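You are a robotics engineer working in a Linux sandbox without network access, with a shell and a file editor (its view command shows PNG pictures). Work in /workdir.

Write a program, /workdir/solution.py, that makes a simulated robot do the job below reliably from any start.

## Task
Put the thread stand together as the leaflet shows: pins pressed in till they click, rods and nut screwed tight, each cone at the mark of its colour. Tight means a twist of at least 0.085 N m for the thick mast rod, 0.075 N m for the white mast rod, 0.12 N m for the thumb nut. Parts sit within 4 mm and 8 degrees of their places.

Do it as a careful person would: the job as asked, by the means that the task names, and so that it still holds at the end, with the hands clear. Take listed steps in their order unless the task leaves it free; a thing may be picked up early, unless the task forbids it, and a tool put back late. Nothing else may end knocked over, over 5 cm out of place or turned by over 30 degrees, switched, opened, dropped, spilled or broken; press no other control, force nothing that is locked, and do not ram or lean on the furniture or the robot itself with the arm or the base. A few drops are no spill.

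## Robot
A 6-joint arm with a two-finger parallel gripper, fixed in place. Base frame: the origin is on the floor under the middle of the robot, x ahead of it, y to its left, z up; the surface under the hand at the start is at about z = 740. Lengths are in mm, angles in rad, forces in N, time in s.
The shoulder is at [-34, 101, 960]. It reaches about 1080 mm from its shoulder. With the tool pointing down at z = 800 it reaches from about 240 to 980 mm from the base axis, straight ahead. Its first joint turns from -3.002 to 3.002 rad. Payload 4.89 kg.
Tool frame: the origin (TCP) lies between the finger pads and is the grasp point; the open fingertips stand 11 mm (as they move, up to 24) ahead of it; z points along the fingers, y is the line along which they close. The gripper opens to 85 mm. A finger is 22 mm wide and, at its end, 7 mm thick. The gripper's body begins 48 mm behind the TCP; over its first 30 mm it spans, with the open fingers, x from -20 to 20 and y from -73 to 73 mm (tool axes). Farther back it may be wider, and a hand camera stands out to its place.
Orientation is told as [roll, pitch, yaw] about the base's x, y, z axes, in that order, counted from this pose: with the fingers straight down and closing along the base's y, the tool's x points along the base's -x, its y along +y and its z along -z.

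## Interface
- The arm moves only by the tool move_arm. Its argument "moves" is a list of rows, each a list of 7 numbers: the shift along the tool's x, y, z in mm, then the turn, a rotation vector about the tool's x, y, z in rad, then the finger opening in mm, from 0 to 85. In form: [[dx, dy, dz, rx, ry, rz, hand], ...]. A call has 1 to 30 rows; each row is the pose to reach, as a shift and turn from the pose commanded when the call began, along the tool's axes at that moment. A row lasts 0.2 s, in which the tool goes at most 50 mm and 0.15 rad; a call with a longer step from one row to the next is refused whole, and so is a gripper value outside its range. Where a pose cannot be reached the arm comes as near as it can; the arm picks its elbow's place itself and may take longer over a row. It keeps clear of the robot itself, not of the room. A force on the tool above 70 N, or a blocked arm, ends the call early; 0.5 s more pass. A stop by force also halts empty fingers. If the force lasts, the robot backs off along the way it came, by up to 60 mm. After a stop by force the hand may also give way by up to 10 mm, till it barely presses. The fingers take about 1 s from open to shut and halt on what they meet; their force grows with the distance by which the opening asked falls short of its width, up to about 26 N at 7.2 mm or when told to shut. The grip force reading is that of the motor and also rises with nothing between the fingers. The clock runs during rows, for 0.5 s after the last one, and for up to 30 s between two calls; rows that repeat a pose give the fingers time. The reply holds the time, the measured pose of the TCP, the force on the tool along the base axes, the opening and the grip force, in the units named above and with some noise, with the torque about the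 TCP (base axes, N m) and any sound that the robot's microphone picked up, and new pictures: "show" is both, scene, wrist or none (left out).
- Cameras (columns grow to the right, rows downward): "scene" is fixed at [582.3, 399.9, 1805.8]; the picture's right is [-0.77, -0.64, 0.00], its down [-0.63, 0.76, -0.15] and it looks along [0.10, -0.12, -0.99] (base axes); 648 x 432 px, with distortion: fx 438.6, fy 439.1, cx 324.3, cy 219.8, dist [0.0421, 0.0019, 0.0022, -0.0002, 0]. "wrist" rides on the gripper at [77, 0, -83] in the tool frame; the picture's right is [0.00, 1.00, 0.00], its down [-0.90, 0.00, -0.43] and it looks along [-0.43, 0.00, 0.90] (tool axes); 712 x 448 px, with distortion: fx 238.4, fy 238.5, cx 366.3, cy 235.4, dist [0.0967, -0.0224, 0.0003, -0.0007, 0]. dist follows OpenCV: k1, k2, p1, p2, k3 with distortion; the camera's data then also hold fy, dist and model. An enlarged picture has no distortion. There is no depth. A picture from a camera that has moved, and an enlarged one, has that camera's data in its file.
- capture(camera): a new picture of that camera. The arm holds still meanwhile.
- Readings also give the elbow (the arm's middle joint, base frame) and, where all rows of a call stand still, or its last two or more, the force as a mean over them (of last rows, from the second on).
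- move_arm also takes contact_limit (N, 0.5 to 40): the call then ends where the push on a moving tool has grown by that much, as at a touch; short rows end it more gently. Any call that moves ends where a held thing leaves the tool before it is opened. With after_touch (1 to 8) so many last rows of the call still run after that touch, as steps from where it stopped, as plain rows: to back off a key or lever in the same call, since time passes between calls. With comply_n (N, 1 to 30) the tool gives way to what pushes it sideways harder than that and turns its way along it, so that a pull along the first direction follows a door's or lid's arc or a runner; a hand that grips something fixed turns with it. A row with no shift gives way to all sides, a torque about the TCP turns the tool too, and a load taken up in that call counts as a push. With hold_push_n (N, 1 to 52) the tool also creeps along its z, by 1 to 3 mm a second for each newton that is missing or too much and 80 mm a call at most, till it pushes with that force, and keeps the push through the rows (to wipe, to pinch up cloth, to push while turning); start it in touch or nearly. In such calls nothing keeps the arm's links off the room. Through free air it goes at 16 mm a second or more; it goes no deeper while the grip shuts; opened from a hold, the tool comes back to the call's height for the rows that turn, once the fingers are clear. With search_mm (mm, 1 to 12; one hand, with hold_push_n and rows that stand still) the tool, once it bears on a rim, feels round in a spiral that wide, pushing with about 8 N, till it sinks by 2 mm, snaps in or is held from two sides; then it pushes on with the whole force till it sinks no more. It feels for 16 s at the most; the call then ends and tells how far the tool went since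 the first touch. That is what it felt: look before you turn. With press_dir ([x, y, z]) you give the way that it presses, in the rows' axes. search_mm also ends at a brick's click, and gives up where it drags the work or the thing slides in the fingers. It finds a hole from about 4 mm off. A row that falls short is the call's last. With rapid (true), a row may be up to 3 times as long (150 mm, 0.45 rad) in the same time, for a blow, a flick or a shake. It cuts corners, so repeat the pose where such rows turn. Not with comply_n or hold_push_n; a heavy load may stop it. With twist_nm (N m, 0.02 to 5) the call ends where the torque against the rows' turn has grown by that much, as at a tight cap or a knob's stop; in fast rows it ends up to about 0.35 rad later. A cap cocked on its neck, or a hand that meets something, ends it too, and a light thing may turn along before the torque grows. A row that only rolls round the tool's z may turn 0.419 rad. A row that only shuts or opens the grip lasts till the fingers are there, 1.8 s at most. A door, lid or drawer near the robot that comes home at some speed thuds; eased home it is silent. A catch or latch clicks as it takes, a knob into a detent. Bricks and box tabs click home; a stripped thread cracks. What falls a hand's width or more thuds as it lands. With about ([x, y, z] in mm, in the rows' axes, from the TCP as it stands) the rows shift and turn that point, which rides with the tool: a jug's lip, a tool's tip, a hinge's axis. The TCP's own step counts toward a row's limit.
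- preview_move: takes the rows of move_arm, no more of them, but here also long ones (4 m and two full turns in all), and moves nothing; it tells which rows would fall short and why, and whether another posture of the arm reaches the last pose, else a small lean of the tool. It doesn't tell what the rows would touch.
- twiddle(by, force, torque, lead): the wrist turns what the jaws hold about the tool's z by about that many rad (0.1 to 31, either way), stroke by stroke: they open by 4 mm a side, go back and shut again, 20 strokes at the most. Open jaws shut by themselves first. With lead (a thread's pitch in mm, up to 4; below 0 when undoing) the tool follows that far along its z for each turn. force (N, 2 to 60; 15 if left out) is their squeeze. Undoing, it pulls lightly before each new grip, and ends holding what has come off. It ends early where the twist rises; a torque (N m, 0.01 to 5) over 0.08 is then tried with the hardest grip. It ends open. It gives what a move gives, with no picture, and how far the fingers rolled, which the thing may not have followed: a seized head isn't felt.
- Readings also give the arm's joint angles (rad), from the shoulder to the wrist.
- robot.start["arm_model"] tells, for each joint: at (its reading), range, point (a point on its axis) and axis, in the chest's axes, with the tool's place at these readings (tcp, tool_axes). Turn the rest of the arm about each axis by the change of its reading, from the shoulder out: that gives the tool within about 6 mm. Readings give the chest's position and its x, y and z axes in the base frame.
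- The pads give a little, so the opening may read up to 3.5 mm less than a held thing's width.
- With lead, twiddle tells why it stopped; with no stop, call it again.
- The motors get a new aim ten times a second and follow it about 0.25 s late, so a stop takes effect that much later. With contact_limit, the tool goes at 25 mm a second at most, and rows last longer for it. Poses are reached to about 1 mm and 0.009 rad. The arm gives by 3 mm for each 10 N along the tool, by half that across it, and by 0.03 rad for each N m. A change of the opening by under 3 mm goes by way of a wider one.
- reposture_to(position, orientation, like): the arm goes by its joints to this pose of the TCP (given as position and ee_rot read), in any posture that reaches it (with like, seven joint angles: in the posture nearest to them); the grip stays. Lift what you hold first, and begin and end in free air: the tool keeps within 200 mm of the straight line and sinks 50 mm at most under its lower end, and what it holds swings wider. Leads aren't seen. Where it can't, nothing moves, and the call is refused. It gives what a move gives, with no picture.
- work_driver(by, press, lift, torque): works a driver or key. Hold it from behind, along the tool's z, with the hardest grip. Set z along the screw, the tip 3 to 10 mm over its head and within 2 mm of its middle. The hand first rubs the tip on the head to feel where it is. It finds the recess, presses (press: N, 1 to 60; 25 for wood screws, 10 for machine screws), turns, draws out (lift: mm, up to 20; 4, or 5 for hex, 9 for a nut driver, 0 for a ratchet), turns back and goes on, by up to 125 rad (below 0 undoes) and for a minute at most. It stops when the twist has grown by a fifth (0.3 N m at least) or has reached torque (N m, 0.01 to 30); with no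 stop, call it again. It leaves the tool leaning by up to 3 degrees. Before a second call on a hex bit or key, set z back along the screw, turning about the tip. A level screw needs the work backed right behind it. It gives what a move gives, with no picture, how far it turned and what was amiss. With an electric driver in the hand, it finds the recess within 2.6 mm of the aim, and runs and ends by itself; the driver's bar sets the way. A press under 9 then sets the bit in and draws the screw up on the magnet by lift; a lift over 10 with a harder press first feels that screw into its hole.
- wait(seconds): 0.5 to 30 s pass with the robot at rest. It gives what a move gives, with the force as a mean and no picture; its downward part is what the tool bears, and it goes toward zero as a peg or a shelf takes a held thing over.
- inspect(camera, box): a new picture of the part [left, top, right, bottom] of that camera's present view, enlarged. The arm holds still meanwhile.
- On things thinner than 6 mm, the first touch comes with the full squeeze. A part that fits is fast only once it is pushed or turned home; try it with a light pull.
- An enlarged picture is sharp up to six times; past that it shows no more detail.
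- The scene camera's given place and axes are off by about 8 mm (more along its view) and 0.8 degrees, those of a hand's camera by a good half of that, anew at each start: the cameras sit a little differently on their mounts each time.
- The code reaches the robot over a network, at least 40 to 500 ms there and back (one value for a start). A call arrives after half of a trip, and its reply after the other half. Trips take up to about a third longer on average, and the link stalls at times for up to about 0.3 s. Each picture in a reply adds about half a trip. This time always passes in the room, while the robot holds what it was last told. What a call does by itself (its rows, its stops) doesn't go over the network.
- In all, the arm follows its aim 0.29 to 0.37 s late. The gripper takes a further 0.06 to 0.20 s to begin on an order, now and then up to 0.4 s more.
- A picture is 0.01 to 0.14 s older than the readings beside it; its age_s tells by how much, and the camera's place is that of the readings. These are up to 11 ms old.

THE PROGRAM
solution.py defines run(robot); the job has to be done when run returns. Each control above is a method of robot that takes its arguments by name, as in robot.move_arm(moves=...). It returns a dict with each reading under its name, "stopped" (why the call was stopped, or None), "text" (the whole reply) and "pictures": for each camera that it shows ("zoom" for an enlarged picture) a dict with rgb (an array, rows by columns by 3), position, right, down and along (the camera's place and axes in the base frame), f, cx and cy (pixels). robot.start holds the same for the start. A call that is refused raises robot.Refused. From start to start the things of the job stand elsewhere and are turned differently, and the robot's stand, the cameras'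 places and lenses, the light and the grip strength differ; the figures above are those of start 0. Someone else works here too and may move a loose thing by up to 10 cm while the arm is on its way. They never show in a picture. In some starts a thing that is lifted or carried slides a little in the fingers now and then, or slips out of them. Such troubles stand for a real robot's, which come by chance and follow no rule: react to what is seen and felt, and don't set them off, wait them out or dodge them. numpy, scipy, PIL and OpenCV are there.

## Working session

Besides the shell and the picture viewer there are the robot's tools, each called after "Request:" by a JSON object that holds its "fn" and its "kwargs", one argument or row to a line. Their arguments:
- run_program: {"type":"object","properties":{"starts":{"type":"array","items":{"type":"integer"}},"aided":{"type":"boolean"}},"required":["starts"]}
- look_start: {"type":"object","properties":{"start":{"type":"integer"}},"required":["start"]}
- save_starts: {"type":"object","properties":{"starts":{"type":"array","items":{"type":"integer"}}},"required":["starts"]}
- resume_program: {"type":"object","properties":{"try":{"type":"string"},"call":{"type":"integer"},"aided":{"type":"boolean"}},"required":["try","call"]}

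Start 0 reads:
time_s: 0.0
position: [389.1, 490.5, 1010.1]
ee_rot: [0.0, 0.0, 0.0]
wrist_force: [0.2, -0.6, 0.2]
ft_torque: [0.02, 0.02, -0.01]
gripper_width: 85.3
grasp_force: 0.1
joint angles: [0.75, 0.243, 0.0, 1.641, 1.883, 1.571, 0.75]
elbow: [129.3, 75.3, 1374.3]
chest position: [-0.2, -0.2, 959.9]
chest axes: [[1.0, -0.0002, 0.0], [0.0002, 1.0, 0.0], [0.0, 0.0, 1.0]]
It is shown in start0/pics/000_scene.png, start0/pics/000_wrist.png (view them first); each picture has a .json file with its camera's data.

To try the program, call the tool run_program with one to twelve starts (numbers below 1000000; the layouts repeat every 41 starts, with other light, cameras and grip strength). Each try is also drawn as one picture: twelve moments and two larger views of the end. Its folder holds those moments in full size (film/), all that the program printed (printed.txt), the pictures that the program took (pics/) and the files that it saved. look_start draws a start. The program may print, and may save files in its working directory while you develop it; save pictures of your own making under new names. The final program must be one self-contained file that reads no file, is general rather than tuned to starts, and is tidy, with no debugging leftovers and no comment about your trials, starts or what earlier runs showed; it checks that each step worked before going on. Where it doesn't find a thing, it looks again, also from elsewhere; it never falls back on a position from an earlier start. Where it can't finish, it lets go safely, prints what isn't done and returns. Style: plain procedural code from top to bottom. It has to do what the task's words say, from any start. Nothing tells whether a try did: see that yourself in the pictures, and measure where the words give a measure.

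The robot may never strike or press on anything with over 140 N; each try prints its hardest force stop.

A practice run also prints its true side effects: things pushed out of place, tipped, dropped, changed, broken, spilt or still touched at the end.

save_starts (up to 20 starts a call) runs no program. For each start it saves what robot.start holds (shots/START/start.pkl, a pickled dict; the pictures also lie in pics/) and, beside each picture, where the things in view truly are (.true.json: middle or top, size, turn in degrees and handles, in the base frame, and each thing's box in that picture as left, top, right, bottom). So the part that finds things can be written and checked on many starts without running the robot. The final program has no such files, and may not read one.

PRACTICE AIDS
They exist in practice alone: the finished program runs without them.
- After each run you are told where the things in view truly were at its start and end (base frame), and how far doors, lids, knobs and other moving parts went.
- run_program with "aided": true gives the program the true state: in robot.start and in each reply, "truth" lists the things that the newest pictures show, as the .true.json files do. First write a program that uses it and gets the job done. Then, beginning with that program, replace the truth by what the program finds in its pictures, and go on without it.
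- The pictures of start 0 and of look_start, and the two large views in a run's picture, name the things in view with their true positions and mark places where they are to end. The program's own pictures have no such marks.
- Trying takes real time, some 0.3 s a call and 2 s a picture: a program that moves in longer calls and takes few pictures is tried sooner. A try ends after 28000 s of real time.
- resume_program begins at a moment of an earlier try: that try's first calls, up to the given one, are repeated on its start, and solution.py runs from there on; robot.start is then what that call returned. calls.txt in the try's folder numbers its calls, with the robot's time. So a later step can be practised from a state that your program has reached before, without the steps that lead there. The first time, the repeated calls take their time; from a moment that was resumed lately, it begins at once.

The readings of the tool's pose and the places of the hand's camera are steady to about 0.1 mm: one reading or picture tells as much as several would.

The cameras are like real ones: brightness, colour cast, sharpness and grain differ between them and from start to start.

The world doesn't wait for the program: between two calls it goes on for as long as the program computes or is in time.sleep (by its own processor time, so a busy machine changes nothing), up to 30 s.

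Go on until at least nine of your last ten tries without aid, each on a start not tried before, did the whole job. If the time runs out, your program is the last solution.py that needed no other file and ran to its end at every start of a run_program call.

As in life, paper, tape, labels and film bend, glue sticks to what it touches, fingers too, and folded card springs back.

```bash
cd /workdir; ls -laR . | head -50; cat start0/pics/*.json; nproc; free -g; python3 -c "import cv2, scipy, numpy; print(cv2.__version__, scipy.__version__, numpy.__version__)"; pip list 2>/dev/null
```

```text
.:
total 16
drwxr-xr-x  4 agent agent 4096 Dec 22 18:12 .
drwxr-xr-x 22 root  root  4096 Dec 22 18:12 ..
drwxr-xr-x  2 agent agent 4096 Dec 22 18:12 pics
drwxr-xr-x  3 agent agent 4096 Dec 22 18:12 start0

./pics:
total 8
drwxr-xr-x 2 agent agent 4096 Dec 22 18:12 .
drwxr-xr-x 4 agent agent 4096 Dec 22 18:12 ..

./start0:
total 12
drwxr-xr-x 3 agent agent 4096 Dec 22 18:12 .
drwxr-xr-x 4 agent agent 4096 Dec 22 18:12 ..
drwxr-xr-x 2 agent agent 4096 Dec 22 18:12 pics

./start0/pics:
total 748
drwxr-xr-x 2 agent agent   4096 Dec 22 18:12 .
drwxr-xr-x 3 agent agent   4096 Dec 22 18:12 ..
-rw-r--r-- 1 agent agent    274 Jan  1  1970 000_scene.json
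-rw-r--r-- 1 agent agent 378884 Jan  1  1970 000_scene.png
-rw-r--r-- 1 agent agent    270 Jan  1  1970 000_wrist.json
-rw-r--r-- 1 agent agent 367288 Jan  1  1970 000_wrist.png
{"position": [582.3, 399.9, 1805.8], "right": [-0.7711, -0.6367, 0.0], "down": [-0.6293, 0.7622, -0.152], "along": [0.0968, -0.1172, -0.9884], "f": 438.6, "cx": 324.3, "cy": 219.8, "fy": 439.1, "dist": [0.0421, 0.0019, 0.0022, -0.0002, 0], "model": "radial", "age_s": 0.106}{"position": [313.0, 491.2, 1093.1], "right": [0.0, 1.0, -0.0005], "down": [0.9025, 0.0002, 0.4306], "along": [0.4306, -0.0005, -0.9025], "f": 238.4, "cx": 366.3, "cy": 235.4, "fy": 238.5, "dist": [0.0967, -0.0224, 0.0003, -0.0007, 0], "model": "radial", "age_s": 0.106}2
               total        used        free      shared  buff/cache   available
Mem:               3           0           3           0           0           3
Swap:              0           0           0
4.12.0 1.16.1 2.3.5
```

View /workdir/start0/pics/000_scene.png

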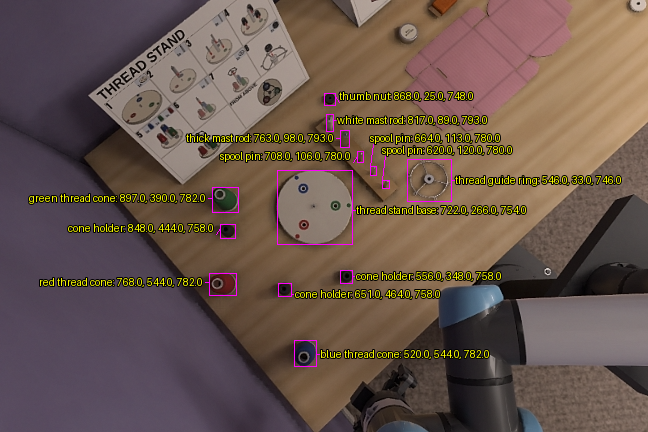

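View /workdir/start0/pics/000_wrist.png

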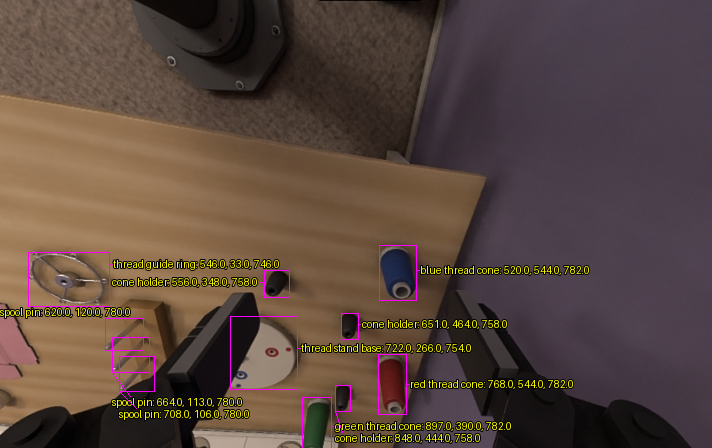

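```bash
cd /workdir; cat > solution.py <<'EOF'
import numpy as np, cv2, pickle
def run(robot):
    s = robot.start
    for k,v in s.items():
        if k!='pictures': print(k, v)
    for k,v in s['pictures'].items():
        print(k, {a:b for a,b in v.items() if a!='rgb'})
    print(dir(robot))
    for box in ([80,0,320,160],[80,40,200,120],[140,0,260,80],[120,90,240,170],[200,30,320,110],[265,165,385,245],[310,85,430,165],[340,140,460,220],[190,175,310,255],[190,250,310,330]):
        r = robot.inspect(camera='scene', box=box)
        print(r['text'])
        print({a:(b if a!='rgb' else b.shape) for a,b in r['pictures']['zoom'].items()})
EOF
```

```text
(no output)
```

Request:
{"fn": "run_program", "kwargs": {
  "starts": [0],
  "aided": true
}}

```text
start 0: the program ran to its end; ended at 3 s after 10 calls; force stops 0; side effects: none; picture: runs/001_start0/film.png
truly, at the start (base frame, mm): thread stand base middle [722.0, 266.0, 754.0], turned -109.0 degrees; cone holder middle [556.0, 348.0, 758.0], turned 118.0 degrees; red thread cone middle [768.0, 544.0, 782.0], turned 131.0 degrees; cone holder middle [651.0, 464.0, 758.0], turned -66.0 degrees; green thread cone middle [897.0, 390.0, 782.0], turned -51.0 degrees; cone holder middle [848.0, 444.0, 758.0], turned 137.0 degrees; blue thread cone middle [520.0, 544.0, 782.0], turned 170.0 degrees; thread guide ring middle [546.0, 33.0, 746.0], turned -34.0 degrees; spool pin middle [620.0, 120.0, 780.0], turned -99.0 degrees; spool pin middle [664.0, 113.0, 780.0], turned -99.0 degrees; spool pin middle [708.0, 106.0, 780.0], turned -99.0 degrees; thick mast rod middle [763.0, 98.0, 793.0], turned -99.0 degrees; white mast rod middle [817.0, 89.0, 793.0], turned -99.0 degrees; thumb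 nut middle [868.0, 25.0, 748.0], turned 148.0 degrees
truly, at the end (base frame, mm): thread stand base middle [722.0, 266.0, 754.0], turned -109.0 degrees; cone holder middle [556.0, 348.0, 758.0], turned 118.0 degrees; red thread cone middle [768.0, 544.0, 782.0], turned 131.0 degrees; cone holder middle [651.0, 464.0, 758.0], turned -66.0 degrees; green thread cone middle [897.0, 390.0, 782.0], turned -51.0 degrees; cone holder middle [848.0, 444.0, 758.0], turned 137.0 degrees; blue thread cone middle [520.0, 544.0, 782.0], turned 170.0 degrees; thread guide ring middle [546.0, 33.0, 746.0], turned -34.0 degrees; spool pin middle [620.0, 120.0, 780.0], turned -99.0 degrees; spool pin middle [664.0, 113.0, 780.0], turned -99.0 degrees; spool pin middle [708.0, 106.0, 780.0], turned -99.0 degrees; thick mast rod middle [763.0, 98.0, 793.0], turned -99.0 degrees; white mast rod middle [817.0, 89.0, 793.0], turned -99.0 degrees; thumb nut middle [868.0, 25.0, 748.0], turned 148.0 degrees
 2403.8, 'cx': 1321.5, 'cy': 976.8, 'age_s': 0.107, 'rgb': (436, 648, 3)}
5.46 times; it has an f, cx and cy of its own
{'position': array([ 582.3,  399.9, 1805.8]), 'right': array([-0.7711, -0.6367,  0.    ]), 'down': array([-0.6293,  0.7622, -0.152 ]), 'along': array([ 0.0968, -0.1172, -0.9884]), 'f': 2395.5, 'cx': 995.8, 'cy': 1190.9, 'age_s': 0.097, 'rgb': (436, 648, 3)}
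5.47 times; it has an f, cx and cy of its own
{'position': array([ 582.3,  399.9, 1805.8]), 'right': array([-0.7711, -0.6367,  0.    ]), 'down': array([-0.6293,  0.7622, -0.152 ]), 'along': array([ 0.0968, -0.1172, -0.9884]), 'f': 2398.7, 'cx': 1107.0, 'cy': 706.8, 'age_s': 0.097, 'rgb': (436, 648, 3)}
5.43 times; it has an f, cx and cy of its own
{'position': array([ 582.3,  399.9, 1805.8]), 'right': array([-0.7711, -0.6367,  0.    ]), 'down': array([-0.6293,  0.7622, -0.152 ]), 'along': array([ 0.0968, -0.1172, -0.9884]), 'f': 2381.0, 'cx': 671.0, 'cy': 1026.5, 'age_s': 0.11, 'rgb': (436, 648, 3)}
5.40 times; it has an f, cx and cy of its own
{'position': array([ 582.3,  399.9, 1805.8]), 'right': array([-0.7711, -0.6367,  0.    ]), 'down': array([-0.6293,  0.7622, -0.152 ]), 'along': array([ 0.0968, -0.1172, -0.9884]), 'f': 2369.9, 'cx': 320.2, 'cy': 298.1, 'age_s': 0.111, 'rgb': (436, 648, 3)}
5.41 times; it has an f, cx and cy of its own
{'position': array([ 582.3,  399.9, 1805.8]), 'right': array([-0.7711, -0.6367,  0.    ]), 'down': array([-0.6293,  0.7622, -0.152 ]), 'along': array([ 0.0968, -0.1172, -0.9884]), 'f': 2373.0, 'cx': 77.3, 'cy': 729.5, 'age_s': 0.091, 'rgb': (436, 648, 3)}
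5.42 times; it has an f, cx and cy of its own
{'position': array([ 582.3,  399.9, 1805.8]), 'right': array([-0.7711, -0.6367,  0.    ]), 'down': array([-0.6293,  0.7622, -0.152 ]), 'along': array([ 0.0968, -0.1172, -0.9884]), 'f': 2377.8, 'cx': -85.0, 'cy': 433.6, 'age_s': 0.081, 'rgb': (436, 648, 3)}
5.42 times; it has an f, cx and cy of its own
{'position': array([ 582.3,  399.9, 1805.8]), 'right': array([-0.7711, -0.6367,  0.    ]), 'down': array([-0.6293,  0.7622, -0.152 ]), 'along': array([ 0.0968, -0.1172, -0.9884]), 'f': 2379.4, 'cx': 725.5, 'cy': 244.2, 'age_s': 0.104, 'rgb': (436, 648, 3)}
5.42 times; it has an f, cx and cy of its own
{'position': array([ 582.3,  399.9, 1805.8]), 'right': array([-0.7711, -0.6367,  0.    ]), 'down': array([-0.6293,  0.7622, -0.152 ]), 'along': array([ 0.0968, -0.1172, -0.9884]), 'f': 2379.4, 'cx': 725.1, 'cy': -160.4, 'age_s': 0.084, 'rgb': (436, 648, 3)}
```

Request:
{"fn": "save_starts", "kwargs": {
  "starts": [0,1,2,3,4,5,6,7,8,9,10,11,12,13,14,15,16,17,18,19]
}}

```text
shots/0: start.pkl, pics/000_scene.true.json, pics/000_wrist.true.json
shots/1: start.pkl, pics/000_scene.true.json, pics/000_wrist.true.json
shots/2: start.pkl, pics/000_scene.true.json, pics/000_wrist.true.json
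shots/3: start.pkl, pics/000_scene.true.json, pics/000_wrist.true.json
shots/4: start.pkl, pics/000_scene.true.json, pics/000_wrist.true.json
shots/5: start.pkl, pics/000_scene.true.json, pics/000_wrist.true.json
shots/6: start.pkl, pics/000_scene.true.json, pics/000_wrist.true.json
shots/7: start.pkl, pics/000_scene.true.json, pics/000_wrist.true.json
shots/8: start.pkl, pics/000_scene.true.json, pics/000_wrist.true.json
shots/9: start.pkl, pics/000_scene.true.json, pics/000_wrist.true.json
shots/10: start.pkl, pics/000_scene.true.json, pics/000_wrist.true.json
shots/11: start.pkl, pics/000_scene.true.json, pics/000_wrist.true.json
shots/12: start.pkl, pics/000_scene.true.json, pics/000_wrist.true.json
shots/13: start.pkl, pics/000_scene.true.json, pics/000_wrist.true.json
shots/14: start.pkl, pics/000_scene.true.json, pics/000_wrist.true.json
shots/15: start.pkl, pics/000_scene.true.json, pics/000_wrist.true.json
shots/16: start.pkl, pics/000_scene.true.json, pics/000_wrist.true.json
shots/17: start.pkl, pics/000_scene.true.json, pics/000_wrist.true.json
shots/18: start.pkl, pics/000_scene.true.json, pics/000_wrist.true.json
shots/19: start.pkl, pics/000_scene.true.json, pics/000_wrist.true.json
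```

```bash
cd /workdir; ls -R runs/001_start0 | head -80; head -c 9000 runs/001_start0/printed.txt; cat shots/0/pics/000_scene.true.json
```

```text
runs/001_start0:
calls.txt
film
film.png
pics
printed.txt
solution.py

runs/001_start0/film:
00_0s.png
01_0s.png
02_0s.png
03_0s.png
04_0s.png
05_0s.png
06_3s.png
07_3s.png
08_3s.png
09_3s.png
10_3s.png
11_3s.png

runs/001_start0/pics:
000_scene.json
000_scene.png
000_wrist.json
000_wrist.png
001_zoom.json
001_zoom.png
002_zoom.json
002_zoom.png
003_zoom.json
003_zoom.png
004_zoom.json
004_zoom.png
005_zoom.json
005_zoom.png
006_zoom.json
006_zoom.png
007_zoom.json
007_zoom.png
008_zoom.json
008_zoom.png
009_zoom.json
009_zoom.png
010_zoom.json
010_zoom.png
stopped None
text time_s: 0.0
position: [389.1, 490.5, 1010.1]
ee_rot: [0.0, 0.0, 0.0]
wrist_force: [0.2, -0.6, 0.2]
ft_torque: [0.02, 0.02, -0.01]
gripper_width: 85.3
grasp_force: 0.1
joint angles: [0.75, 0.243, 0.0, 1.641, 1.883, 1.571, 0.75]
elbow: [129.3, 75.3, 1374.3]
chest position: [-0.2, -0.2, 959.9]
chest axes: [[1.0, -0.0002, 0.0], [0.0002, 1.0, 0.0], [0.0, 0.0, 1.0]]
time_s 0.0
position [389.1, 490.5, 1010.1]
ee_rot [0.0, 0.0, 0.0]
wrist_force [0.2, -0.6, 0.2]
ft_torque [0.02, 0.02, -0.01]
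gripper_width 85.3
grasp_force 0.1
joint angles [0.75, 0.243, 0.0, 1.641, 1.883, 1.571, 0.75]
elbow [129.3, 75.3, 1374.3]
chest position [-0.2, -0.2, 959.9]
chest axes [[1.0, -0.0002, 0.0], [0.0002, 1.0, 0.0], [0.0, 0.0, 1.0]]
truth [{'name': 'thread stand base', 'centre': [722.0, 266.0, 754.0], 'size': [184.0, 184.0, 28.0], 'yaw': -109.0, 'tilt': 0, 'foot_top_z': [740.0, 768.0]}, {'name': 'cone holder', 'centre': [556.0, 348.0, 758.0], 'size': [32.0, 32.0, 36.0], 'yaw': 118.0, 'tilt': 0, 'foot_top_z': [740.0, 776.0]}, {'name': 'red thread cone', 'centre': [768.0, 544.0, 782.0], 'size': [50.0, 52.0, 85.0], 'yaw': 131.0, 'tilt': 0, 'foot_top_z': [740.0, 825.0]}, {'name': 'cone holder', 'centre': [651.0, 464.0, 758.0], 'size': [32.0, 32.0, 36.0], 'yaw': -66.0, 'tilt': 0, 'foot_top_z': [740.0, 776.0]}, {'name': 'green thread cone', 'centre': [897.0, 390.0, 782.0], 'size': [50.0, 52.0, 85.0], 'yaw': -51.0, 'tilt': 0, 'foot_top_z': [740.0, 825.0]}, {'name': 'cone holder', 'centre': [848.0, 444.0, 758.0], 'size': [32.0, 32.0, 36.0], 'yaw': 137.0, 'tilt': 0, 'foot_top_z': [740.0, 776.0]}, {'name': 'blue thread cone', 'centre': [520.0, 544.0, 782.0], 'size': [50.0, 52.0, 85.0], 'yaw': 170.0, 'tilt': 0, 'foot_top_z': [740.0, 825.0]}, {'name': 'thread guide ring', 'centre': [546.0, 33.0, 746.0], 'size': [97.0, 97.0, 12.0], 'yaw': -34.0, 'tilt': 0, 'foot_top_z': [740.0, 752.0]}, {'name': 'spool pin', 'centre': [620.0, 120.0, 780.0], 'size': [8.0, 8.0, 70.0], 'yaw': -99.0, 'tilt': 0, 'foot_top_z': [745.0, 815.0]}, {'name': 'spool pin', 'centre': [664.0, 113.0, 780.0], 'size': [8.0, 8.0, 70.0], 'yaw': -99.0, 'tilt': 0, 'foot_top_z': [745.0, 815.0]}, {'name': 'spool pin', 'centre': [708.0, 106.0, 780.0], 'size': [8.0, 8.0, 70.0], 'yaw': -99.0, 'tilt': 0, 'foot_top_z': [745.0, 815.0]},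 {'name': 'thick mast rod', 'centre': [763.0, 98.0, 793.0], 'size': [19.0, 19.0, 97.0], 'yaw': -99.0, 'tilt': 0, 'foot_top_z': [745.0, 842.0]}, {'name': 'white mast rod', 'centre': [817.0, 89.0, 793.0], 'size': [17.0, 17.0, 96.0], 'yaw': -99.0, 'tilt': 0, 'foot_top_z': [745.0, 841.0]}, {'name': 'thumb nut', 'centre': [868.0, 25.0, 748.0], 'size': [27.0, 27.0, 16.0], 'yaw': 148.0, 'tilt': 0, 'foot_top_z': [740.0, 756.0]}]
arm_model {'at': [0.75084, 0.24312, 0.0, 1.63991, 1.88286, 1.57062, 0.75032], 'range': [[-2.96706, 2.96706], [-1.65806, 1.95477], [0.0, 0.0], [0.03491, 2.86234], [-1.15192, 4.76475], [-2.96706, 2.96706], [-3.05433, 3.05433]], 'point': [[60.0, 0.0, 0.0], [-34.2, 100.9, 0.0], [-34.2, 100.9, 0.0], [130.0, 74.9, 412.5], [402.7, 329.4, 292.1], [316.1, 422.3, 292.1], [389.1, 490.5, 192.1]], 'axis': [[0.0, 0.0, 1.0], [-0.6823, 0.7311, 0.0], [0.0, 0.0, 0.0], [-0.6823, 0.7311, 0.0], [0.6823, -0.7311, 0.0], [-0.7311, -0.6823, 0.0001], [-0.0003, 0.0001, -1.0]], 'slides': [False, False, False, False, False, False, False], 'tcp': [389.1, 490.5, 50.0], 'tool_axes': [[-1.0, -0.0006, 0.0003], [-0.0006, 1.0, 0.0001], [-0.0003, 0.0001, -1.0]]}
scene {'position': array([ 582.3,  399.9, 1805.8]), 'right': array([-0.7711, -0.6367,  0.    ]), 'down': array([-0.6293,  0.7622, -0.152 ]), 'along': array([ 0.0968, -0.1172, -0.9884]), 'f': 438.6, 'cx': 324.3, 'cy': 219.8, 'fy': 439.1, 'dist': array([ 0.0421,  0.0019,  0.0022, -0.0002,  0.    ]), 'model': 'radial', 'age_s': 0.106}
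wrist {'position': array([ 313. ,  491.2, 1093.1]), 'right': array([ 0.e+00,  1.e+00, -5.e-04]), 'down': array([9.025e-01, 2.000e-04, 4.306e-01]), 'along': array([ 4.306e-01, -5.000e-04, -9.025e-01]), 'f': 238.4, 'cx': 366.3, 'cy': 235.4, 'fy': 238.5, 'dist': array([ 0.0967, -0.0224,  0.0003, -0.0007,  0.    ]), 'model': 'radial', 'age_s': 0.106}
['Refused', '__class__', '__delattr__', '__dict__', '__dir__', '__doc__', '__eq__', '__firstlineno__', '__format__', '__ge__', '__getattr__', '__getattribute__', '__getstate__', '__gt__', '__hash__', '__init__', '__init_subclass__', '__le__', '__lt__', '__module__', '__ne__', '__new__', '__reduce__', '__reduce_ex__', '__repr__', '__setattr__', '__sizeof__', '__static_attributes__', '__str__', '__subclasshook__', '__weakref__', '_answer', '_n', 'start']
2.74 times; it has an f, cx and cy of its own
{'position': array([ 582.3,  399.9, 1805.8]), 'right': array([-0.7711, -0.6367,  0.    ]), 'down': array([-0.6293,  0.7622, -0.152 ]), 'along': array([ 0.0968, -0.1172, -0.9884]), 'f': 1200.2, 'cx': 659.5, 'cy': 597.3, 'age_s': 0.103, 'rgb': (436, 648, 3)}
5.48 times; it has an f, cx and cy of its own
{'position': array([ 582.3,  399.9, 1805.8]), 'right': array([-0.7711, -0.6367,  0.    ]), 'down': array([-0.6293,  0.7622, -0.152 ]), 'along': array([ 0.0968, -0.1172, -0.9884]), 'f': 2403.8, 'cx': 1321.5, 'cy': 976.8, 'age_s': 0.107, 'rgb': (436, 648, 3)}
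5.46 times; it has an f, cx and cy of its own
{'position': array([ 582.3,  399.9, 1805.8]), 'right': array([-0.7711, -0.6367,  0.    ]), 'down': array([-0.6293,  0.7622, -0.152 ]), 'along': array([ 0.0968, -0.1172, -0.9884]), 'f': 2395.5, 'cx': 995.8, 'cy': 1190.9, 'age_s': 0.097, 'rgb': (436, 648, 3)}
5.47 times; it has an f, cx and cy of its own
{'position': array([ 582.3,  399.9, 1805.8]), 'right': array([-0.7711, -0.6367,  0.    ]), 'down': array([-0.6293,  0.7622, -0.152 ]), 'along': array([ 0.0968, -0.1172, -0.9884]), 'f': 2398.7, 'cx': 1107.0, 'cy': 706.8, 'age_s': 0.097, 'rgb': (436, 648, 3)}
5.43 times; it has an f, cx and cy of its own
{'position': array([ 582.3,  399.9, 1805.8]), 'right': array([-0.7711, -0.6367,  0.    ]), 'down': array([-0.6293,  0.7622, -0.152 ]), 'along': array([ 0.0968, -0.1172, -0.9884]), 'f': 2381.0, 'cx': 671.0, 'cy': 1026.5, 'age_s': 0.11, 'rgb': (436, 648, 3)}
5.40 times; it has an f, cx and cy of its own
{'position': array([ 582.3,  399.9, 1805.8]), 'right': array([-0.7711, -0.6367,  0.    ]), 'down': array([-0.6293,  0.7622, -0.152 ]), 'along': array([ 0.0968, -0.1172, -0.9884]), 'f': 2369.9, 'cx': 320.2, 'cy': 298.1, 'age_s': 0.111, 'rgb': (436, 648, 3)}
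5.41 times; it has an f, cx and cy of its own
{'position': array([ 582.3,  399.9, 1805.8]), 'right': array([-0.7711, -0.6367,  0.    ]), 'down': array([-0.6293,  0.7622, -0.152 ]), 'along': array([ 0.0968, -0.1172, -0.9884]), 'f': 2373.0, 'cx': 77.3, 'cy': 729.5, 'age_s': 0.091, 'rgb': (436, 648, 3)}
5.42 times; it has an f, cx and cy of its own
{'position': array([ 582.3,  399.9, 1805.8]), 'right': array([-0.7711, -0.6367,  0.    ]), 'down': array([-0.6293,  0.7622, -0.152 ]), 'along': array([ 0.0968, -0.1172, -0.9884]), 'f': 2377.8, 'cx': -85.0, 'cy': 433.6, 'age_s': 0.081, 'rgb': (436, 648, 3)}
5.42 times; it has an f, cx and cy of its own
{'position': array([ 582.3,  399.9, 1805.8]), 'right': array([-0.7711, -0.6367,  0.    ]), 'down': array([-0.6293,  0.7622, -0.152 ]), 'along': array([ 0.0968, -0.1172, -0.9884]), 'f': 2379.4, 'cx': 725.5, 'cy': 244.2, 'age_s': 0.104, 'rgb': (436, 648, 3)}
5.42 times; it has an f, cx and cy of its own
{'position': array([ 582.3,  399.9, 1805.8]), 'right': array([-0.7711, -0.6367,  0.    ]), 'down': array([-0.6293,  0.7622, -0.152 ]), 'along': array([ 0.0968, -0.1172, -0.9884]), 'f': 2379.4, 'cx': 725.1, 'cy': -160.4, 'age_s': 0.084, 'rgb': (436, 648, 3)}
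{"time_s": 0.0, "things": [{"name": "thread stand base", "centre": [722.0, 266.0, 754.0], "size": [184.0, 184.0, 28.0], "yaw": -109.0, "tilt": 0, "foot_top_z": [740.0, 768.0], "box": [277, 170, 352, 244]}, {"name": "cone holder", "centre": [556.0, 348.0, 758.0], "size": [32.0, 32.0, 36.0], "yaw": 118.0, "tilt": 0, "foot_top_z": [740.0, 776.0], "box": [340, 270, 352, 283]}, {"name": "red thread cone", "centre": [768.0, 544.0, 782.0], "size": [50.0, 52.0, 85.0], "yaw": 131.0, "tilt": 0, "foot_top_z": [740.0, 825.0], "box": [209, 273, 236, 295]}, {"name": "cone holder", "centre": [651.0, 464.0, 758.0], "size": [32.0, 32.0, 36.0], "yaw": -66.0, "tilt": 0, "foot_top_z": [740.0, 776.0], "box": [278, 283, 291, 296]}, {"name": "green thread cone", "centre": [897.0, 390.0, 782.0], "size": [50.0, 52.0, 85.0], "yaw": -51.0, "tilt": 0, "foot_top_z": [740.0, 825.0], "box": [212, 187, 238, 212]}, {"name": "cone holder", "centre": [848.0, 444.0, 758.0], "size": [32.0, 32.0, 36.0], "yaw": 137.0, "tilt": 0, "foot_top_z": [740.0, 776.0], "box": [220, 224, 235, 238]}, {"name": "blue thread cone", "centre": [520.0, 544.0, 782.0], "size": [50.0, 52.0, 85.0], "yaw": 170.0, "tilt": 0, "foot_top_z": [740.0, 825.0], "box": [294, 340, 316, 366]}, {"name": "thread guide ring", "centre": [546.0, 33.0, 746.0], "size": [97.0, 97.0, 12.0], "yaw": -34.0, "tilt": 0, "foot_top_z": [740.0, 752.0], "box": [407, 159, 451, 201]}, {"name": "spool pin", "centre": [620.0, 120.0, 780.0], "size": [8.0, 8.0, 70.0], "yaw": -99.0, "tilt": 0, "foot_top_z": [745.0, 815.0], "box": [382, 180, 389, 188]}, {"name": "spool pin", "centre": [664.0, 113.0, 780.0], "size": [8.0, 8.0, 70.0], "yaw": -99.0, "tilt": 0, "foot_top_z": [745.0, 815.0], "box": [370, 166, 376, 175]}, {"name": "spool pin", "centre": [708.0, 106.0, 780.0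], "size": [8.0, 8.0, 70.0], "yaw": -99.0, "tilt": 0, "foot_top_z": [745.0, 815.0], "box": [357, 151, 363, 162]}, {"name": "thick mast rod", "centre": [763.0, 98.0, 793.0], "size": [19.0, 19.0, 97.0], "yaw": -99.0, "tilt": 0, "foot_top_z": [745.0, 842.0], "box": [340, 130, 349, 147]}, {"name": "white mast rod", "centre": [817.0, 89.0, 793.0], "size": [17.0, 17.0, 96.0], "yaw": -99.0, "tilt": 0, "foot_top_z": [745.0, 841.0], "box": [326, 114, 333, 131]}, {"name": "thumb nut", "centre": [868.0, 25.0, 748.0], "size": [27.0, 27.0, 16.0], "yaw": 148.0, "tilt": 0, "foot_top_z": [740.0, 756.0], "box": [324, 93, 335, 105]}]}
```

View /workdir/runs/001_start0/pics/001_zoom.png

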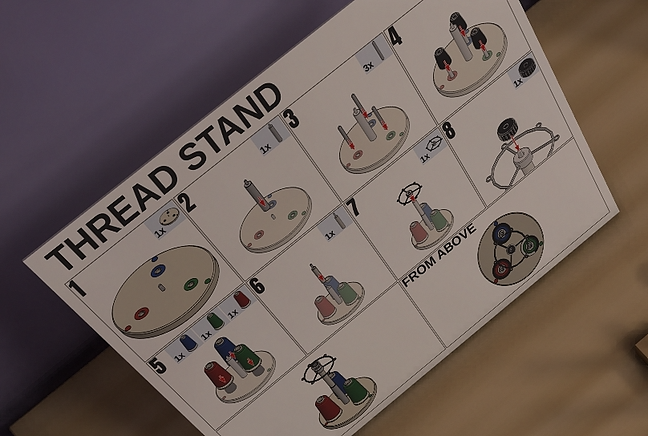

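```bash
cd /workdir; mkdir -p tmp; cat > mont.py <<'EOF'
import sys, cv2, numpy as np
def mont(files, out, cols=2, scale=1.0):
    ims=[cv2.imread(f) if isinstance(f,str) else f for f in files]
    ims=[cv2.resize(i,None,fx=scale,fy=scale,interpolation=cv2.INTER_AREA if scale<1 else cv2.INTER_CUBIC) for i in ims]
    h=max(i.shape[0] for i in ims); w=max(i.shape[1] for i in ims)
    rows=(len(ims)+cols-1)//cols
    M=np.zeros((rows*h,cols*w,3),np.uint8)
    for k,i in enumerate(ims):
        M[k//cols*h:k//cols*h+i.shape[0],k%cols*w:k%cols*w+i.shape[1]]=i
    cv2.imwrite(out,M)
if __name__=='__main__':
    mont(sys.argv[4:],sys.argv[1],int(sys.argv[2]),float(sys.argv[3]))
EOF
P=runs/001_start0/pics; python3 mont.py tmp/a.png 2 1.2 $P/00[2-5]_zoom.png; python3 mont.py tmp/b.png 2 1 $P/00[6-9]_zoom.png
```

```text
(no output)
```

View /workdir/tmp/a.png

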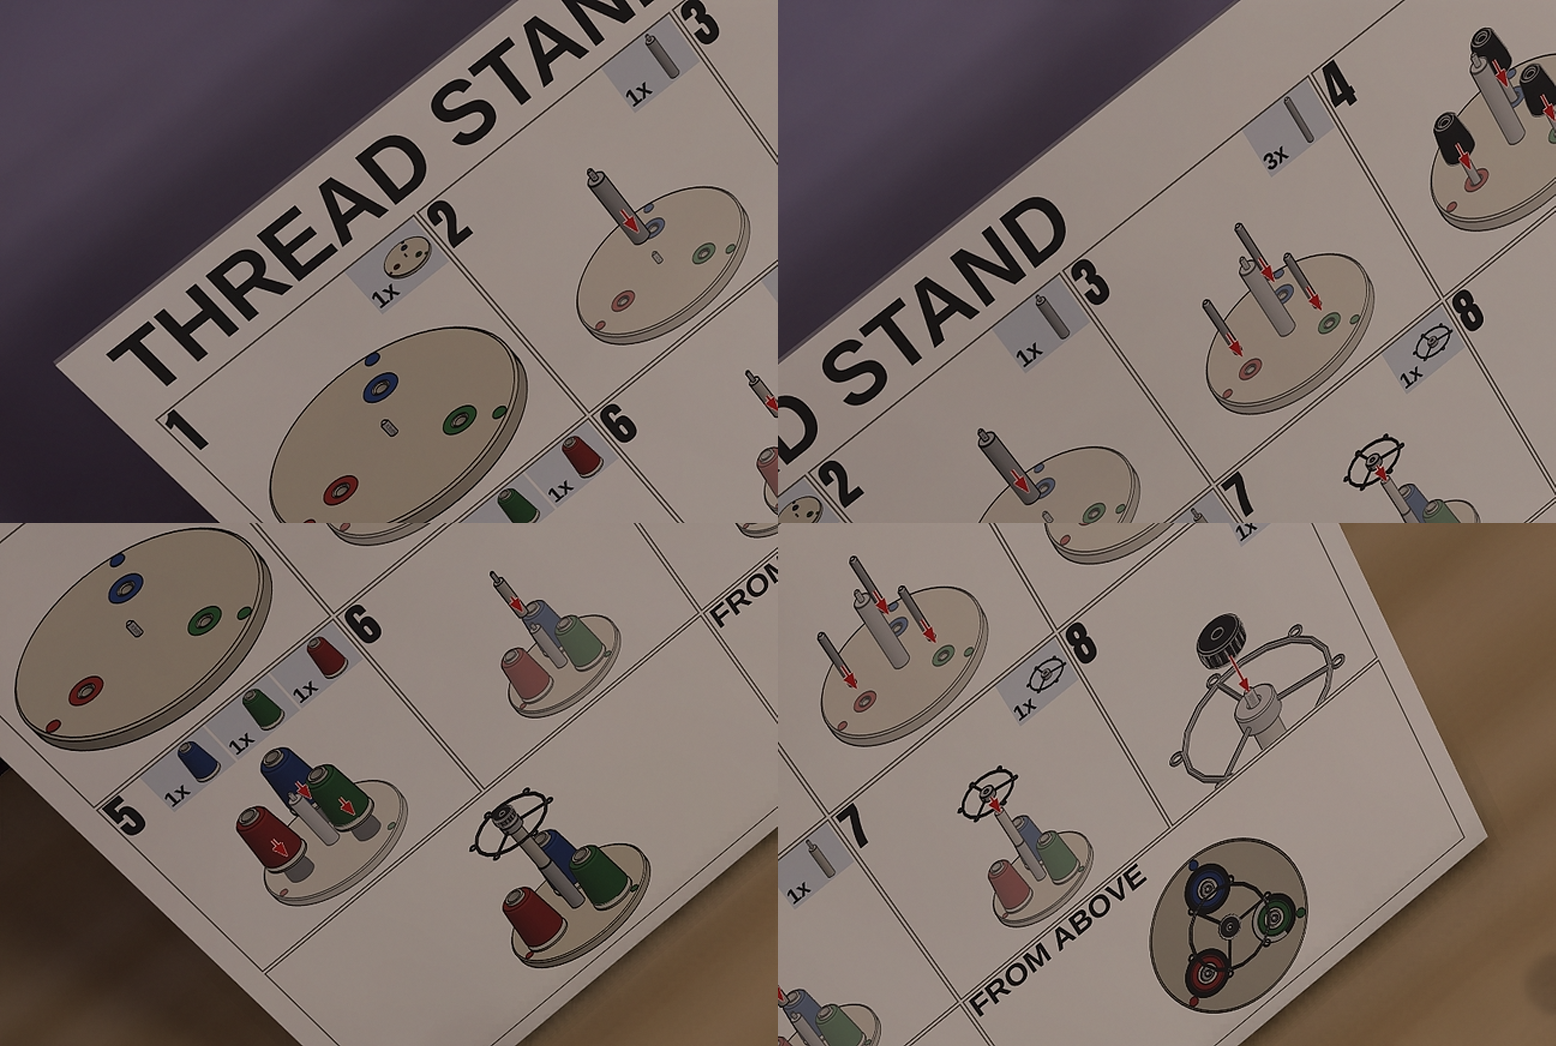

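View /workdir/tmp/b.png

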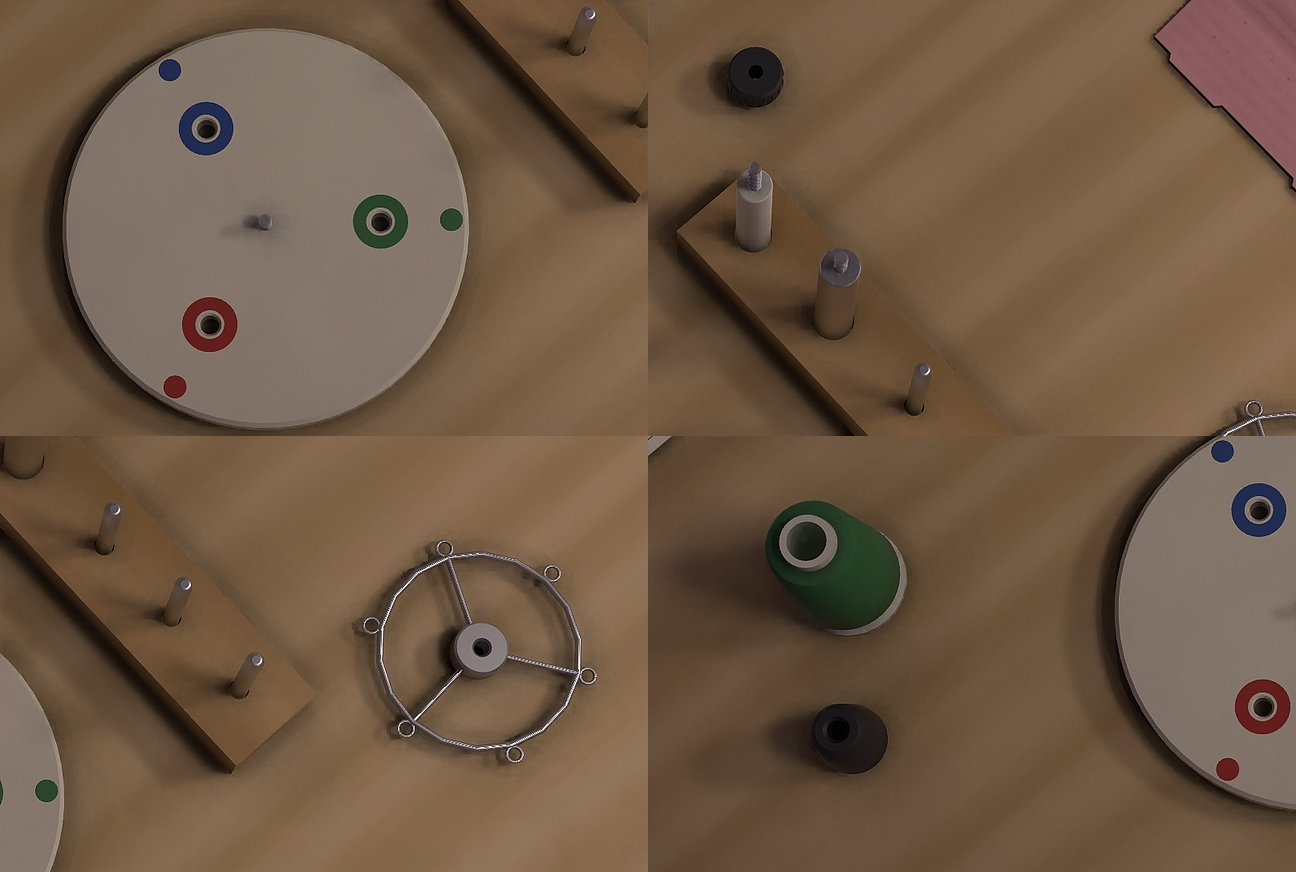

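```bash
cd /workdir; ls shots/1/pics; python3 mont.py tmp/a.png 3 1 shots/{1,2,3,4,5,6,7,8,9}/pics/000_scene.png;  python3 mont.py tmp/b.png 3 1 shots/{10,11,12,13,14,15,16,17,18}/pics/000_scene.png
python3 - <<'EOF'
import json,pickle,numpy as np
for s in range(20):
    d=pickle.load(open(f'shots/{s}/start.pkl','rb'))
    t=json.load(open(f'shots/{s}/pics/000_scene.true.json'))['things']
    p=d['pictures']['scene']; w=d['pictures']['wrist']
    print(s,d['position'],d['ee_rot'],'cam',p['position'],p['along'],p['f'],p['rgb'].shape,'w',w['f'],w['rgb'].shape, d['chest position'])
    print('   ',[(x['name'].replace('thread ','').replace('cone holder','H').replace('spool pin','P'),[int(a) for a in x['centre'][:2]]) for x in t], t[0]['foot_top_z'])
EOF
```

```text
000_scene.json
000_scene.png
000_scene.true.json
000_wrist.json
000_wrist.png
000_wrist.true.json
0 [389.1, 490.5, 1010.1] [0.0, 0.0, 0.0] cam [ 582.3  399.9 1805.8] [ 0.0968 -0.1172 -0.9884] 438.6 (432, 648, 3) w 238.4 (448, 712, 3) [-0.2, -0.2, 959.9]
    [('stand base', [722, 266]), ('H', [556, 348]), ('red cone', [768, 544]), ('H', [651, 464]), ('green cone', [897, 390]), ('H', [848, 444]), ('blue cone', [520, 544]), ('guide ring', [546, 33]), ('P', [620, 120]), ('P', [664, 113]), ('P', [708, 106]), ('thick mast rod', [763, 98]), ('white mast rod', [817, 89]), ('thumb nut', [868, 25])] [740.0, 768.0]
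1 [558.0, -64.3, 1078.4] [0.0, 0.0, 0.0] cam [ 378.   223.8 1717.5] [ 0.3091  0.1124 -0.9444] 471.2 (432, 648, 3) w 238.4 (448, 712, 3) [0.1, 0.0, 960.2]
    [('stand base', [678, 298]), ('H', [679, 597]), ('red cone', [833, 550]), ('H', [814, 400]), ('green cone', [908, 497]), ('H', [549, 561]), ('blue cone', [761, 498]), ('guide ring', [466, 197]), ('P', [584, 156]), ('P', [629, 149]), ('P', [673, 142]), ('thick mast rod', [727, 133]), ('white mast rod', [782, 124]), ('thumb nut', [821, 53]), ('pink kit box right front ear', [520, -123]), ('pink kit box inner wall', [626, -88])] [740.0, 768.0]
2 [168.4, 488.5, 1059.8] [0.0, 0.0, 0.0] cam [  84.5  594.9 1793. ] [ 0.1635  0.0342 -0.9859] 392.0 (432, 648, 3) w 238.4 (448, 712, 3) [0.1, 0.0, 960.1]
    [('stand base', [318, 638]), ('H', [183, 463]), ('red cone', [284, 981]), ('H', [91, 709]), ('green cone', [236, 878]), ('H', [93, 568]), ('blue cone', [108, 820]), ('guide ring', [287, 305]), ('P', [353, 473]), ('P', [389, 500]), ('P', [426, 526]), ('thick mast rod', [470, 559]), ('white mast rod', [515, 591]), ('thumb nut', [610, 454]), ('pin block', [434, 532])] [740.0, 768.0]
3 [172.4, 504.5, 1020.7] [0.0, 0.0, 0.0] cam [ 485.6  438.1 1839.5] [ 0.0926 -0.0948 -0.9912] 357.3 (432, 648, 3) w 238.4 (448, 712, 3) [-0.1, 0.0, 960.1]
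    [('stand base', [713, 354]), ('H', [764, 609]), ('red cone', [826, 548]), ('H', [650, 589]), ('green cone', [963, 557]), ('H', [548, 423]), ('blue cone', [481, 527]), ('guide ring', [531, 85]), ('thick mast rod', [763, 168]), ('white mast rod', [817, 160]), ('thumb nut', [829, 67])] [740.0, 768.0]
4 [553.1, 90.2, 1040.2] [0.0, 0.0, 0.0] cam [ 532.6  346.6 1782.6] [ 0.0483  0.0694 -0.9964] 509.3 (432, 648, 3) w 238.4 (448, 712, 3) [0.1, 0.0, 960.1]
    [('stand base', [678, 369]), ('H', [565, 535]), ('red cone', [696, 636]), ('H', [591, 641]), ('green cone', [755, 547]), ('H', [876, 575]), ('blue cone', [465, 523]), ('guide ring', [472, 173]), ('P', [615, 218]), ('P', [658, 206]), ('P', [702, 194]), ('thick mast rod', [755, 180]), ('white mast rod', [808, 165]), ('thumb nut', [662, 96]), ('pink kit box inner wall', [626, -18]), ('pink kit box right front ear', [520, -53])] [740.0, 768.0]
5 [467.2, 319.2, 1047.1] [0.0, 0.002, 0.0] cam [ 550.5   50.2 1727.7] [ 0.1415  0.2415 -0.96  ] 417.8 (432, 648, 3) w 238.4 (448, 712, 3) [-0.0, 0.0, 960.0]
    [('stand base', [717, 283]), ('H', [478, 380]), ('red cone', [841, 527]), ('H', [964, 440]), ('green cone', [841, 416]), ('H', [952, 511]), ('blue cone', [709, 551]), ('guide ring', [514, 54]), ('P', [546, 143]), ('P', [590, 131]), ('P', [633, 119]), ('thick mast rod', [686, 105]), ('white mast rod', [739, 90]), ('thumb nut', [806, 31]), ('pin block', [643, 117])] [740.0, 768.0]
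6 [214.7, -428.2, 991.9] [0.0, 0.0, 0.0] cam [ 420.8 -540.6 1776.3] [-0.1491 -0.0215 -0.9886] 487.3 (432, 648, 3) w 238.4 (448, 712, 3) [0.1, 0.0, 960.1]
    [('stand base', [188, -456]), ('H', [481, -681]), ('red cone', [383, -767]), ('H', [451, -832]), ('green cone', [256, -772]), ('H', [302, -634]), ('blue cone', [492, -550]), ('guide ring', [-23, -562]), ('P', [106, -665]), ('P', [80, -702]), ('P', [55, -740]), ('thick mast rod', [24, -785]), ('white mast rod', [-6, -831]), ('thumb nut', [-67, -743]), ('pin block', [50, -748])] [740.0, 768.0]
7 [214.3, 446.9, 985.7] [0.0, 0.0, 0.0] cam [ 476.1  216.3 1794.3] [ 0.0985  0.0844 -0.9916] 430.0 (432, 648, 3) w 238.4 (448, 712, 3) [-0.1, 0.1, 960.1]
    [('stand base', [642, 263]), ('H', [481, 355]), ('red cone', [902, 495]), ('H', [692, 506]), ('green cone', [827, 387]), ('H', [556, 605]), ('blue cone', [605, 476]), ('guide ring', [371, 14]), ('P', [550, 121]), ('P', [593, 109]), ('thick mast rod', [646, 94]), ('white mast rod', [699, 79]), ('thumb nut', [837, -22])] [740.0, 768.0]
8 [560.3, -10.5, 1031.2] [0.0, 0.0, 0.0] cam [ 519.  -335.  1771.2] [ 0.1292 -0.0265 -0.9913] 445.5 (432, 648, 3) w 238.4 (448, 712, 3) [0.1, -0.1, 960.1]
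    [('stand base', [565, -235]), ('H', [916, -320]), ('red cone', [798, -297]), ('H', [866, -227]), ('green cone', [777, -438]), ('H', [773, -82]), ('blue cone', [753, -165]), ('guide ring', [354, -360]), ('P', [517, -427]), ('P', [534, -468]), ('P', [550, -510]), ('thick mast rod', [571, -561]), ('white mast rod', [591, -612]), ('thumb nut', [554, -693])] [740.0, 768.0]
9 [589.5, -12.0, 1025.4] [0.0, 0.0, 0.0] cam [ 412.6  531.9 1784.2] [ 0.1942 -0.1285 -0.9725] 349.2 (432, 648, 3) w 238.4 (448, 712, 3) [0.0, 0.0, 959.9]
    [('stand base', [725, 363]), ('H', [755, 594]), ('red cone', [676, 622]), ('H', [886, 538]), ('green cone', [939, 486]), ('H', [641, 524]), ('blue cone', [500, 564]), ('guide ring', [541, 132]), ('P', [608, 230]), ('P', [645, 204]), ('P', [682, 178]), ('thick mast rod', [727, 147]), ('white mast rod', [772, 115]), ('thumb nut', [894, 54]), ('pink kit box inner wall', [662, -53]), ('pink kit box right front ear', [555, -88])] [740.0, 768.0]
10 [559.3, -37.8, 1038.4] [0.0, 0.0, 0.0] cam [ 414.7  375.8 1778.9] [ 0.2321  0.0542 -0.9712] 452.6 (432, 648, 3) w 238.4 (448, 712, 3) [0.0, 0.0, 959.9]
    [('stand base', [675, 392]), ('H', [445, 410]), ('red cone', [742, 576]), ('H', [611, 561]), ('green cone', [852, 567]), ('H', [672, 689]), ('blue cone', [531, 584]), ('guide ring', [447, 180]), ('P', [555, 228]), ('P', [596, 211]), ('P', [638, 193]), ('thick mast rod', [688, 172]), ('white mast rod', [739, 150]), ('thumb nut', [872, 101]), ('pink kit box right front ear', [520, -53]), ('pink kit box wall top', [622, -44])] [740.0, 768.0]
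11 [447.5, 250.8, 1017.4] [0.0, 0.0, 0.0] cam [  39.9  566.  1803.9] [ 0.2028  0.0447 -0.9782] 302.3 (432, 648, 3) w 238.4 (448, 712, 3) [0.1, -0.1, 960.0]
    [('stand base', [368, 590]), ('H', [157, 633]), ('red cone', [160, 766]), ('H', [327, 774]), ('green cone', [416, 857]), ('H', [401, 760]), ('blue cone', [10, 629]), ('guide ring', [364, 221]), ('P', [459, 457]), ('P', [500, 474]), ('P', [542, 491]), ('thick mast rod', [593, 512]), ('white mast rod', [644, 533]), ('thumb nut', [507, 420]), ('pink kit box right front ear', [555, 180]), ('pink kit box inner wall', [605, 281])] [740.0, 768.0]
12 [356.1, 518.0, 1007.4] [0.0, 0.0, 0.0] cam [ -52.5  523.7 1750.9] [ 0.3304  0.0767 -0.9407] 433.7 (432, 648, 3) w 238.4 (448, 712, 3) [-0.0, 0.1, 959.9]
    [('stand base', [312, 650]), ('H', [123, 620]), ('red cone', [250, 837]), ('H', [119, 706]), ('green cone', [337, 958]), ('H', [120, 551]), ('blue cone', [135, 839]), ('guide ring', [378, 298]), ('P', [318, 469]), ('P', [357, 490]), ('P', [397, 511]), ('thick mast rod', [446, 537]), ('white mast rod', [494, 563]), ('thumb nut', [561, 456]), ('pin block', [406, 516]), ('pink kit box inner wall', [555, 331])] [740.0, 768.0]
13 [297.8, 313.6, 1028.0] [0.0, 0.0, 0.0] cam [ 562.8  581.7 1794.9] [ 0.0639 -0.1701 -0.9833] 418.3 (432, 648, 3) w 238.4 (448, 712, 3) [0.0, 0.1, 959.8]
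    [('stand base', [754, 379]), ('H', [566, 493]), ('red cone', [924, 645]), ('H', [593, 567]), ('green cone', [826, 628]), ('H', [729, 664]), ('blue cone', [639, 657]), ('guide ring', [565, 113]), ('P', [642, 238]), ('P', [684, 221]), ('P', [726, 204]), ('thick mast rod', [777, 184]), ('white mast rod', [828, 164]), ('thumb nut', [691, 166])] [740.0, 768.0]
14 [542.2, 140.9, 1026.7] [0.002, 0.0, 0.0] cam [ 484.6   51.4 1815.8] [ 0.1249  0.1553 -0.9799] 458.9 (432, 648, 3) w 238.4 (448, 712, 3) [-0.1, -0.1, 960.0]
    [('stand base', [667, 173]), ('H', [859, 389]), ('red cone', [710, 380]), ('H', [771, 433]), ('green cone', [824, 304]), ('H', [533, 87]), ('blue cone', [617, 455]), ('guide ring', [484, -71]), ('P', [580, 29]), ('P', [623, 17]), ('P', [667, 5]), ('thick mast rod', [720, -9]), ('white mast rod', [773, -24]), ('thumb nut', [808, -213]), ('pin block', [676, 3])] [740.0, 768.0]
15 [546.7, -239.3, 1072.3] [-0.002, 0.0, 0.0] cam [ 397.6  382.8 1866.5] [ 0.1674 -0.1056 -0.9802] 443.5 (432, 648, 3) w 238.4 (448, 712, 3) [0.0, 0.0, 960.1]
    [('stand base', [642, 263]), ('H', [466, 385]), ('red cone', [730, 507]), ('H', [835, 389]), ('green cone', [855, 475]), ('H', [633, 571]), ('blue cone', [580, 510]), ('guide ring', [429, 2]), ('P', [527, 87]), ('P', [572, 87]), ('P', [617, 87]), ('thick mast rod', [672, 87]), ('white mast rod', [727, 87]), ('thumb nut', [821, 13]), ('pink kit box', [567, -276]), ('pink kit box front wall', [583, -177])] [740.0, 768.0]
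16 [294.3, 324.2, 1082.8] [0.0, 0.0, 0.0] cam [  16.6  530.4 1746.4] [ 0.289   0.0308 -0.9568] 357.5 (432, 648, 3) w 238.4 (448, 712, 3) [0.1, 0.2, 960.1]
    [('stand base', [409, 538]), ('H', [243, 491]), ('red cone', [332, 818]), ('H', [223, 798]), ('green cone', [463, 804]), ('H', [359, 733]), ('blue cone', [119, 561]), ('guide ring', [463, 218]), ('P', [453, 373]), ('P', [489, 400]), ('P', [526, 426]), ('thick mast rod', [570, 459]), ('white mast rod', [615, 491]), ('thumb nut', [685, 465]), ('pin block', [534, 432])] [740.0, 768.0]
17 [560.0, -18.5, 1057.4] [0.0, 0.0, 0.0] cam [ 478.   112.7 1730.2] [ 0.1566  0.2383 -0.9585] 453.8 (432, 648, 3) w 238.4 (448, 712, 3) [-0.1, -0.1, 960.1]
    [('stand base', [687, 353]), ('H', [618, 642]), ('red cone', [822, 579]), ('H', [904, 441]), ('green cone', [935, 587]), ('H', [801, 492]), ('blue cone', [599, 528]), ('guide ring', [508, 103]), ('P', [629, 188]), ('P', [673, 179]), ('P', [717, 170]), ('thick mast rod', [771, 159]), ('white mast rod', [825, 148]), ('thumb nut', [759, 75]), ('pink kit box right front ear', [555, -88]), ('pink kit box inner wall', [662, -53])] [740.0, 768.0]
18 [502.6, 404.5, 1022.8] [0.0, 0.0, 0.0] cam [ 552.4  457.4 1761.1] [ 0.1212 -0.0046 -0.9926] 377.2 (432, 648, 3) w 238.4 (448, 712, 3) [-0.0, -0.0, 960.1]
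    [('stand base', [678, 369]), ('H', [867, 496]), ('red cone', [838, 621]), ('H', [653, 522]), ('green cone', [762, 559]), ('H', [433, 548]), ('blue cone', [568, 504]), ('guide ring', [484, 137]), ('P', [575, 235]), ('P', [618, 224]), ('P', [662, 213]), ('thick mast rod', [715, 199]), ('white mast rod', [769, 186]), ('thumb nut', [817, 156]), ('pin block', [672, 210])] [740.0, 768.0]
19 [73.3, 614.0, 995.7] [0.0, 0.0, 0.0] cam [ 343.8  351.8 1717.3] [ 0.0238  0.2832 -0.9588] 453.1 (432, 648, 3) w 238.4 (448, 712, 3) [-0.0, -0.0, 960.1]
    [('stand base', [278, 636]), ('H', [107, 891]), ('red cone', [218, 936]), ('H', [230, 832]), ('green cone', [335, 825]), ('H', [303, 919]), ('blue cone', [86, 755]), ('guide ring', [268, 345]), ('P', [379, 477]), ('P', [418, 500]), ('P', [457, 522]), ('thick mast rod', [504, 550]), ('white mast rod', [552, 578]), ('thumb nut', [547, 439])] [740.0, 768.0]
```

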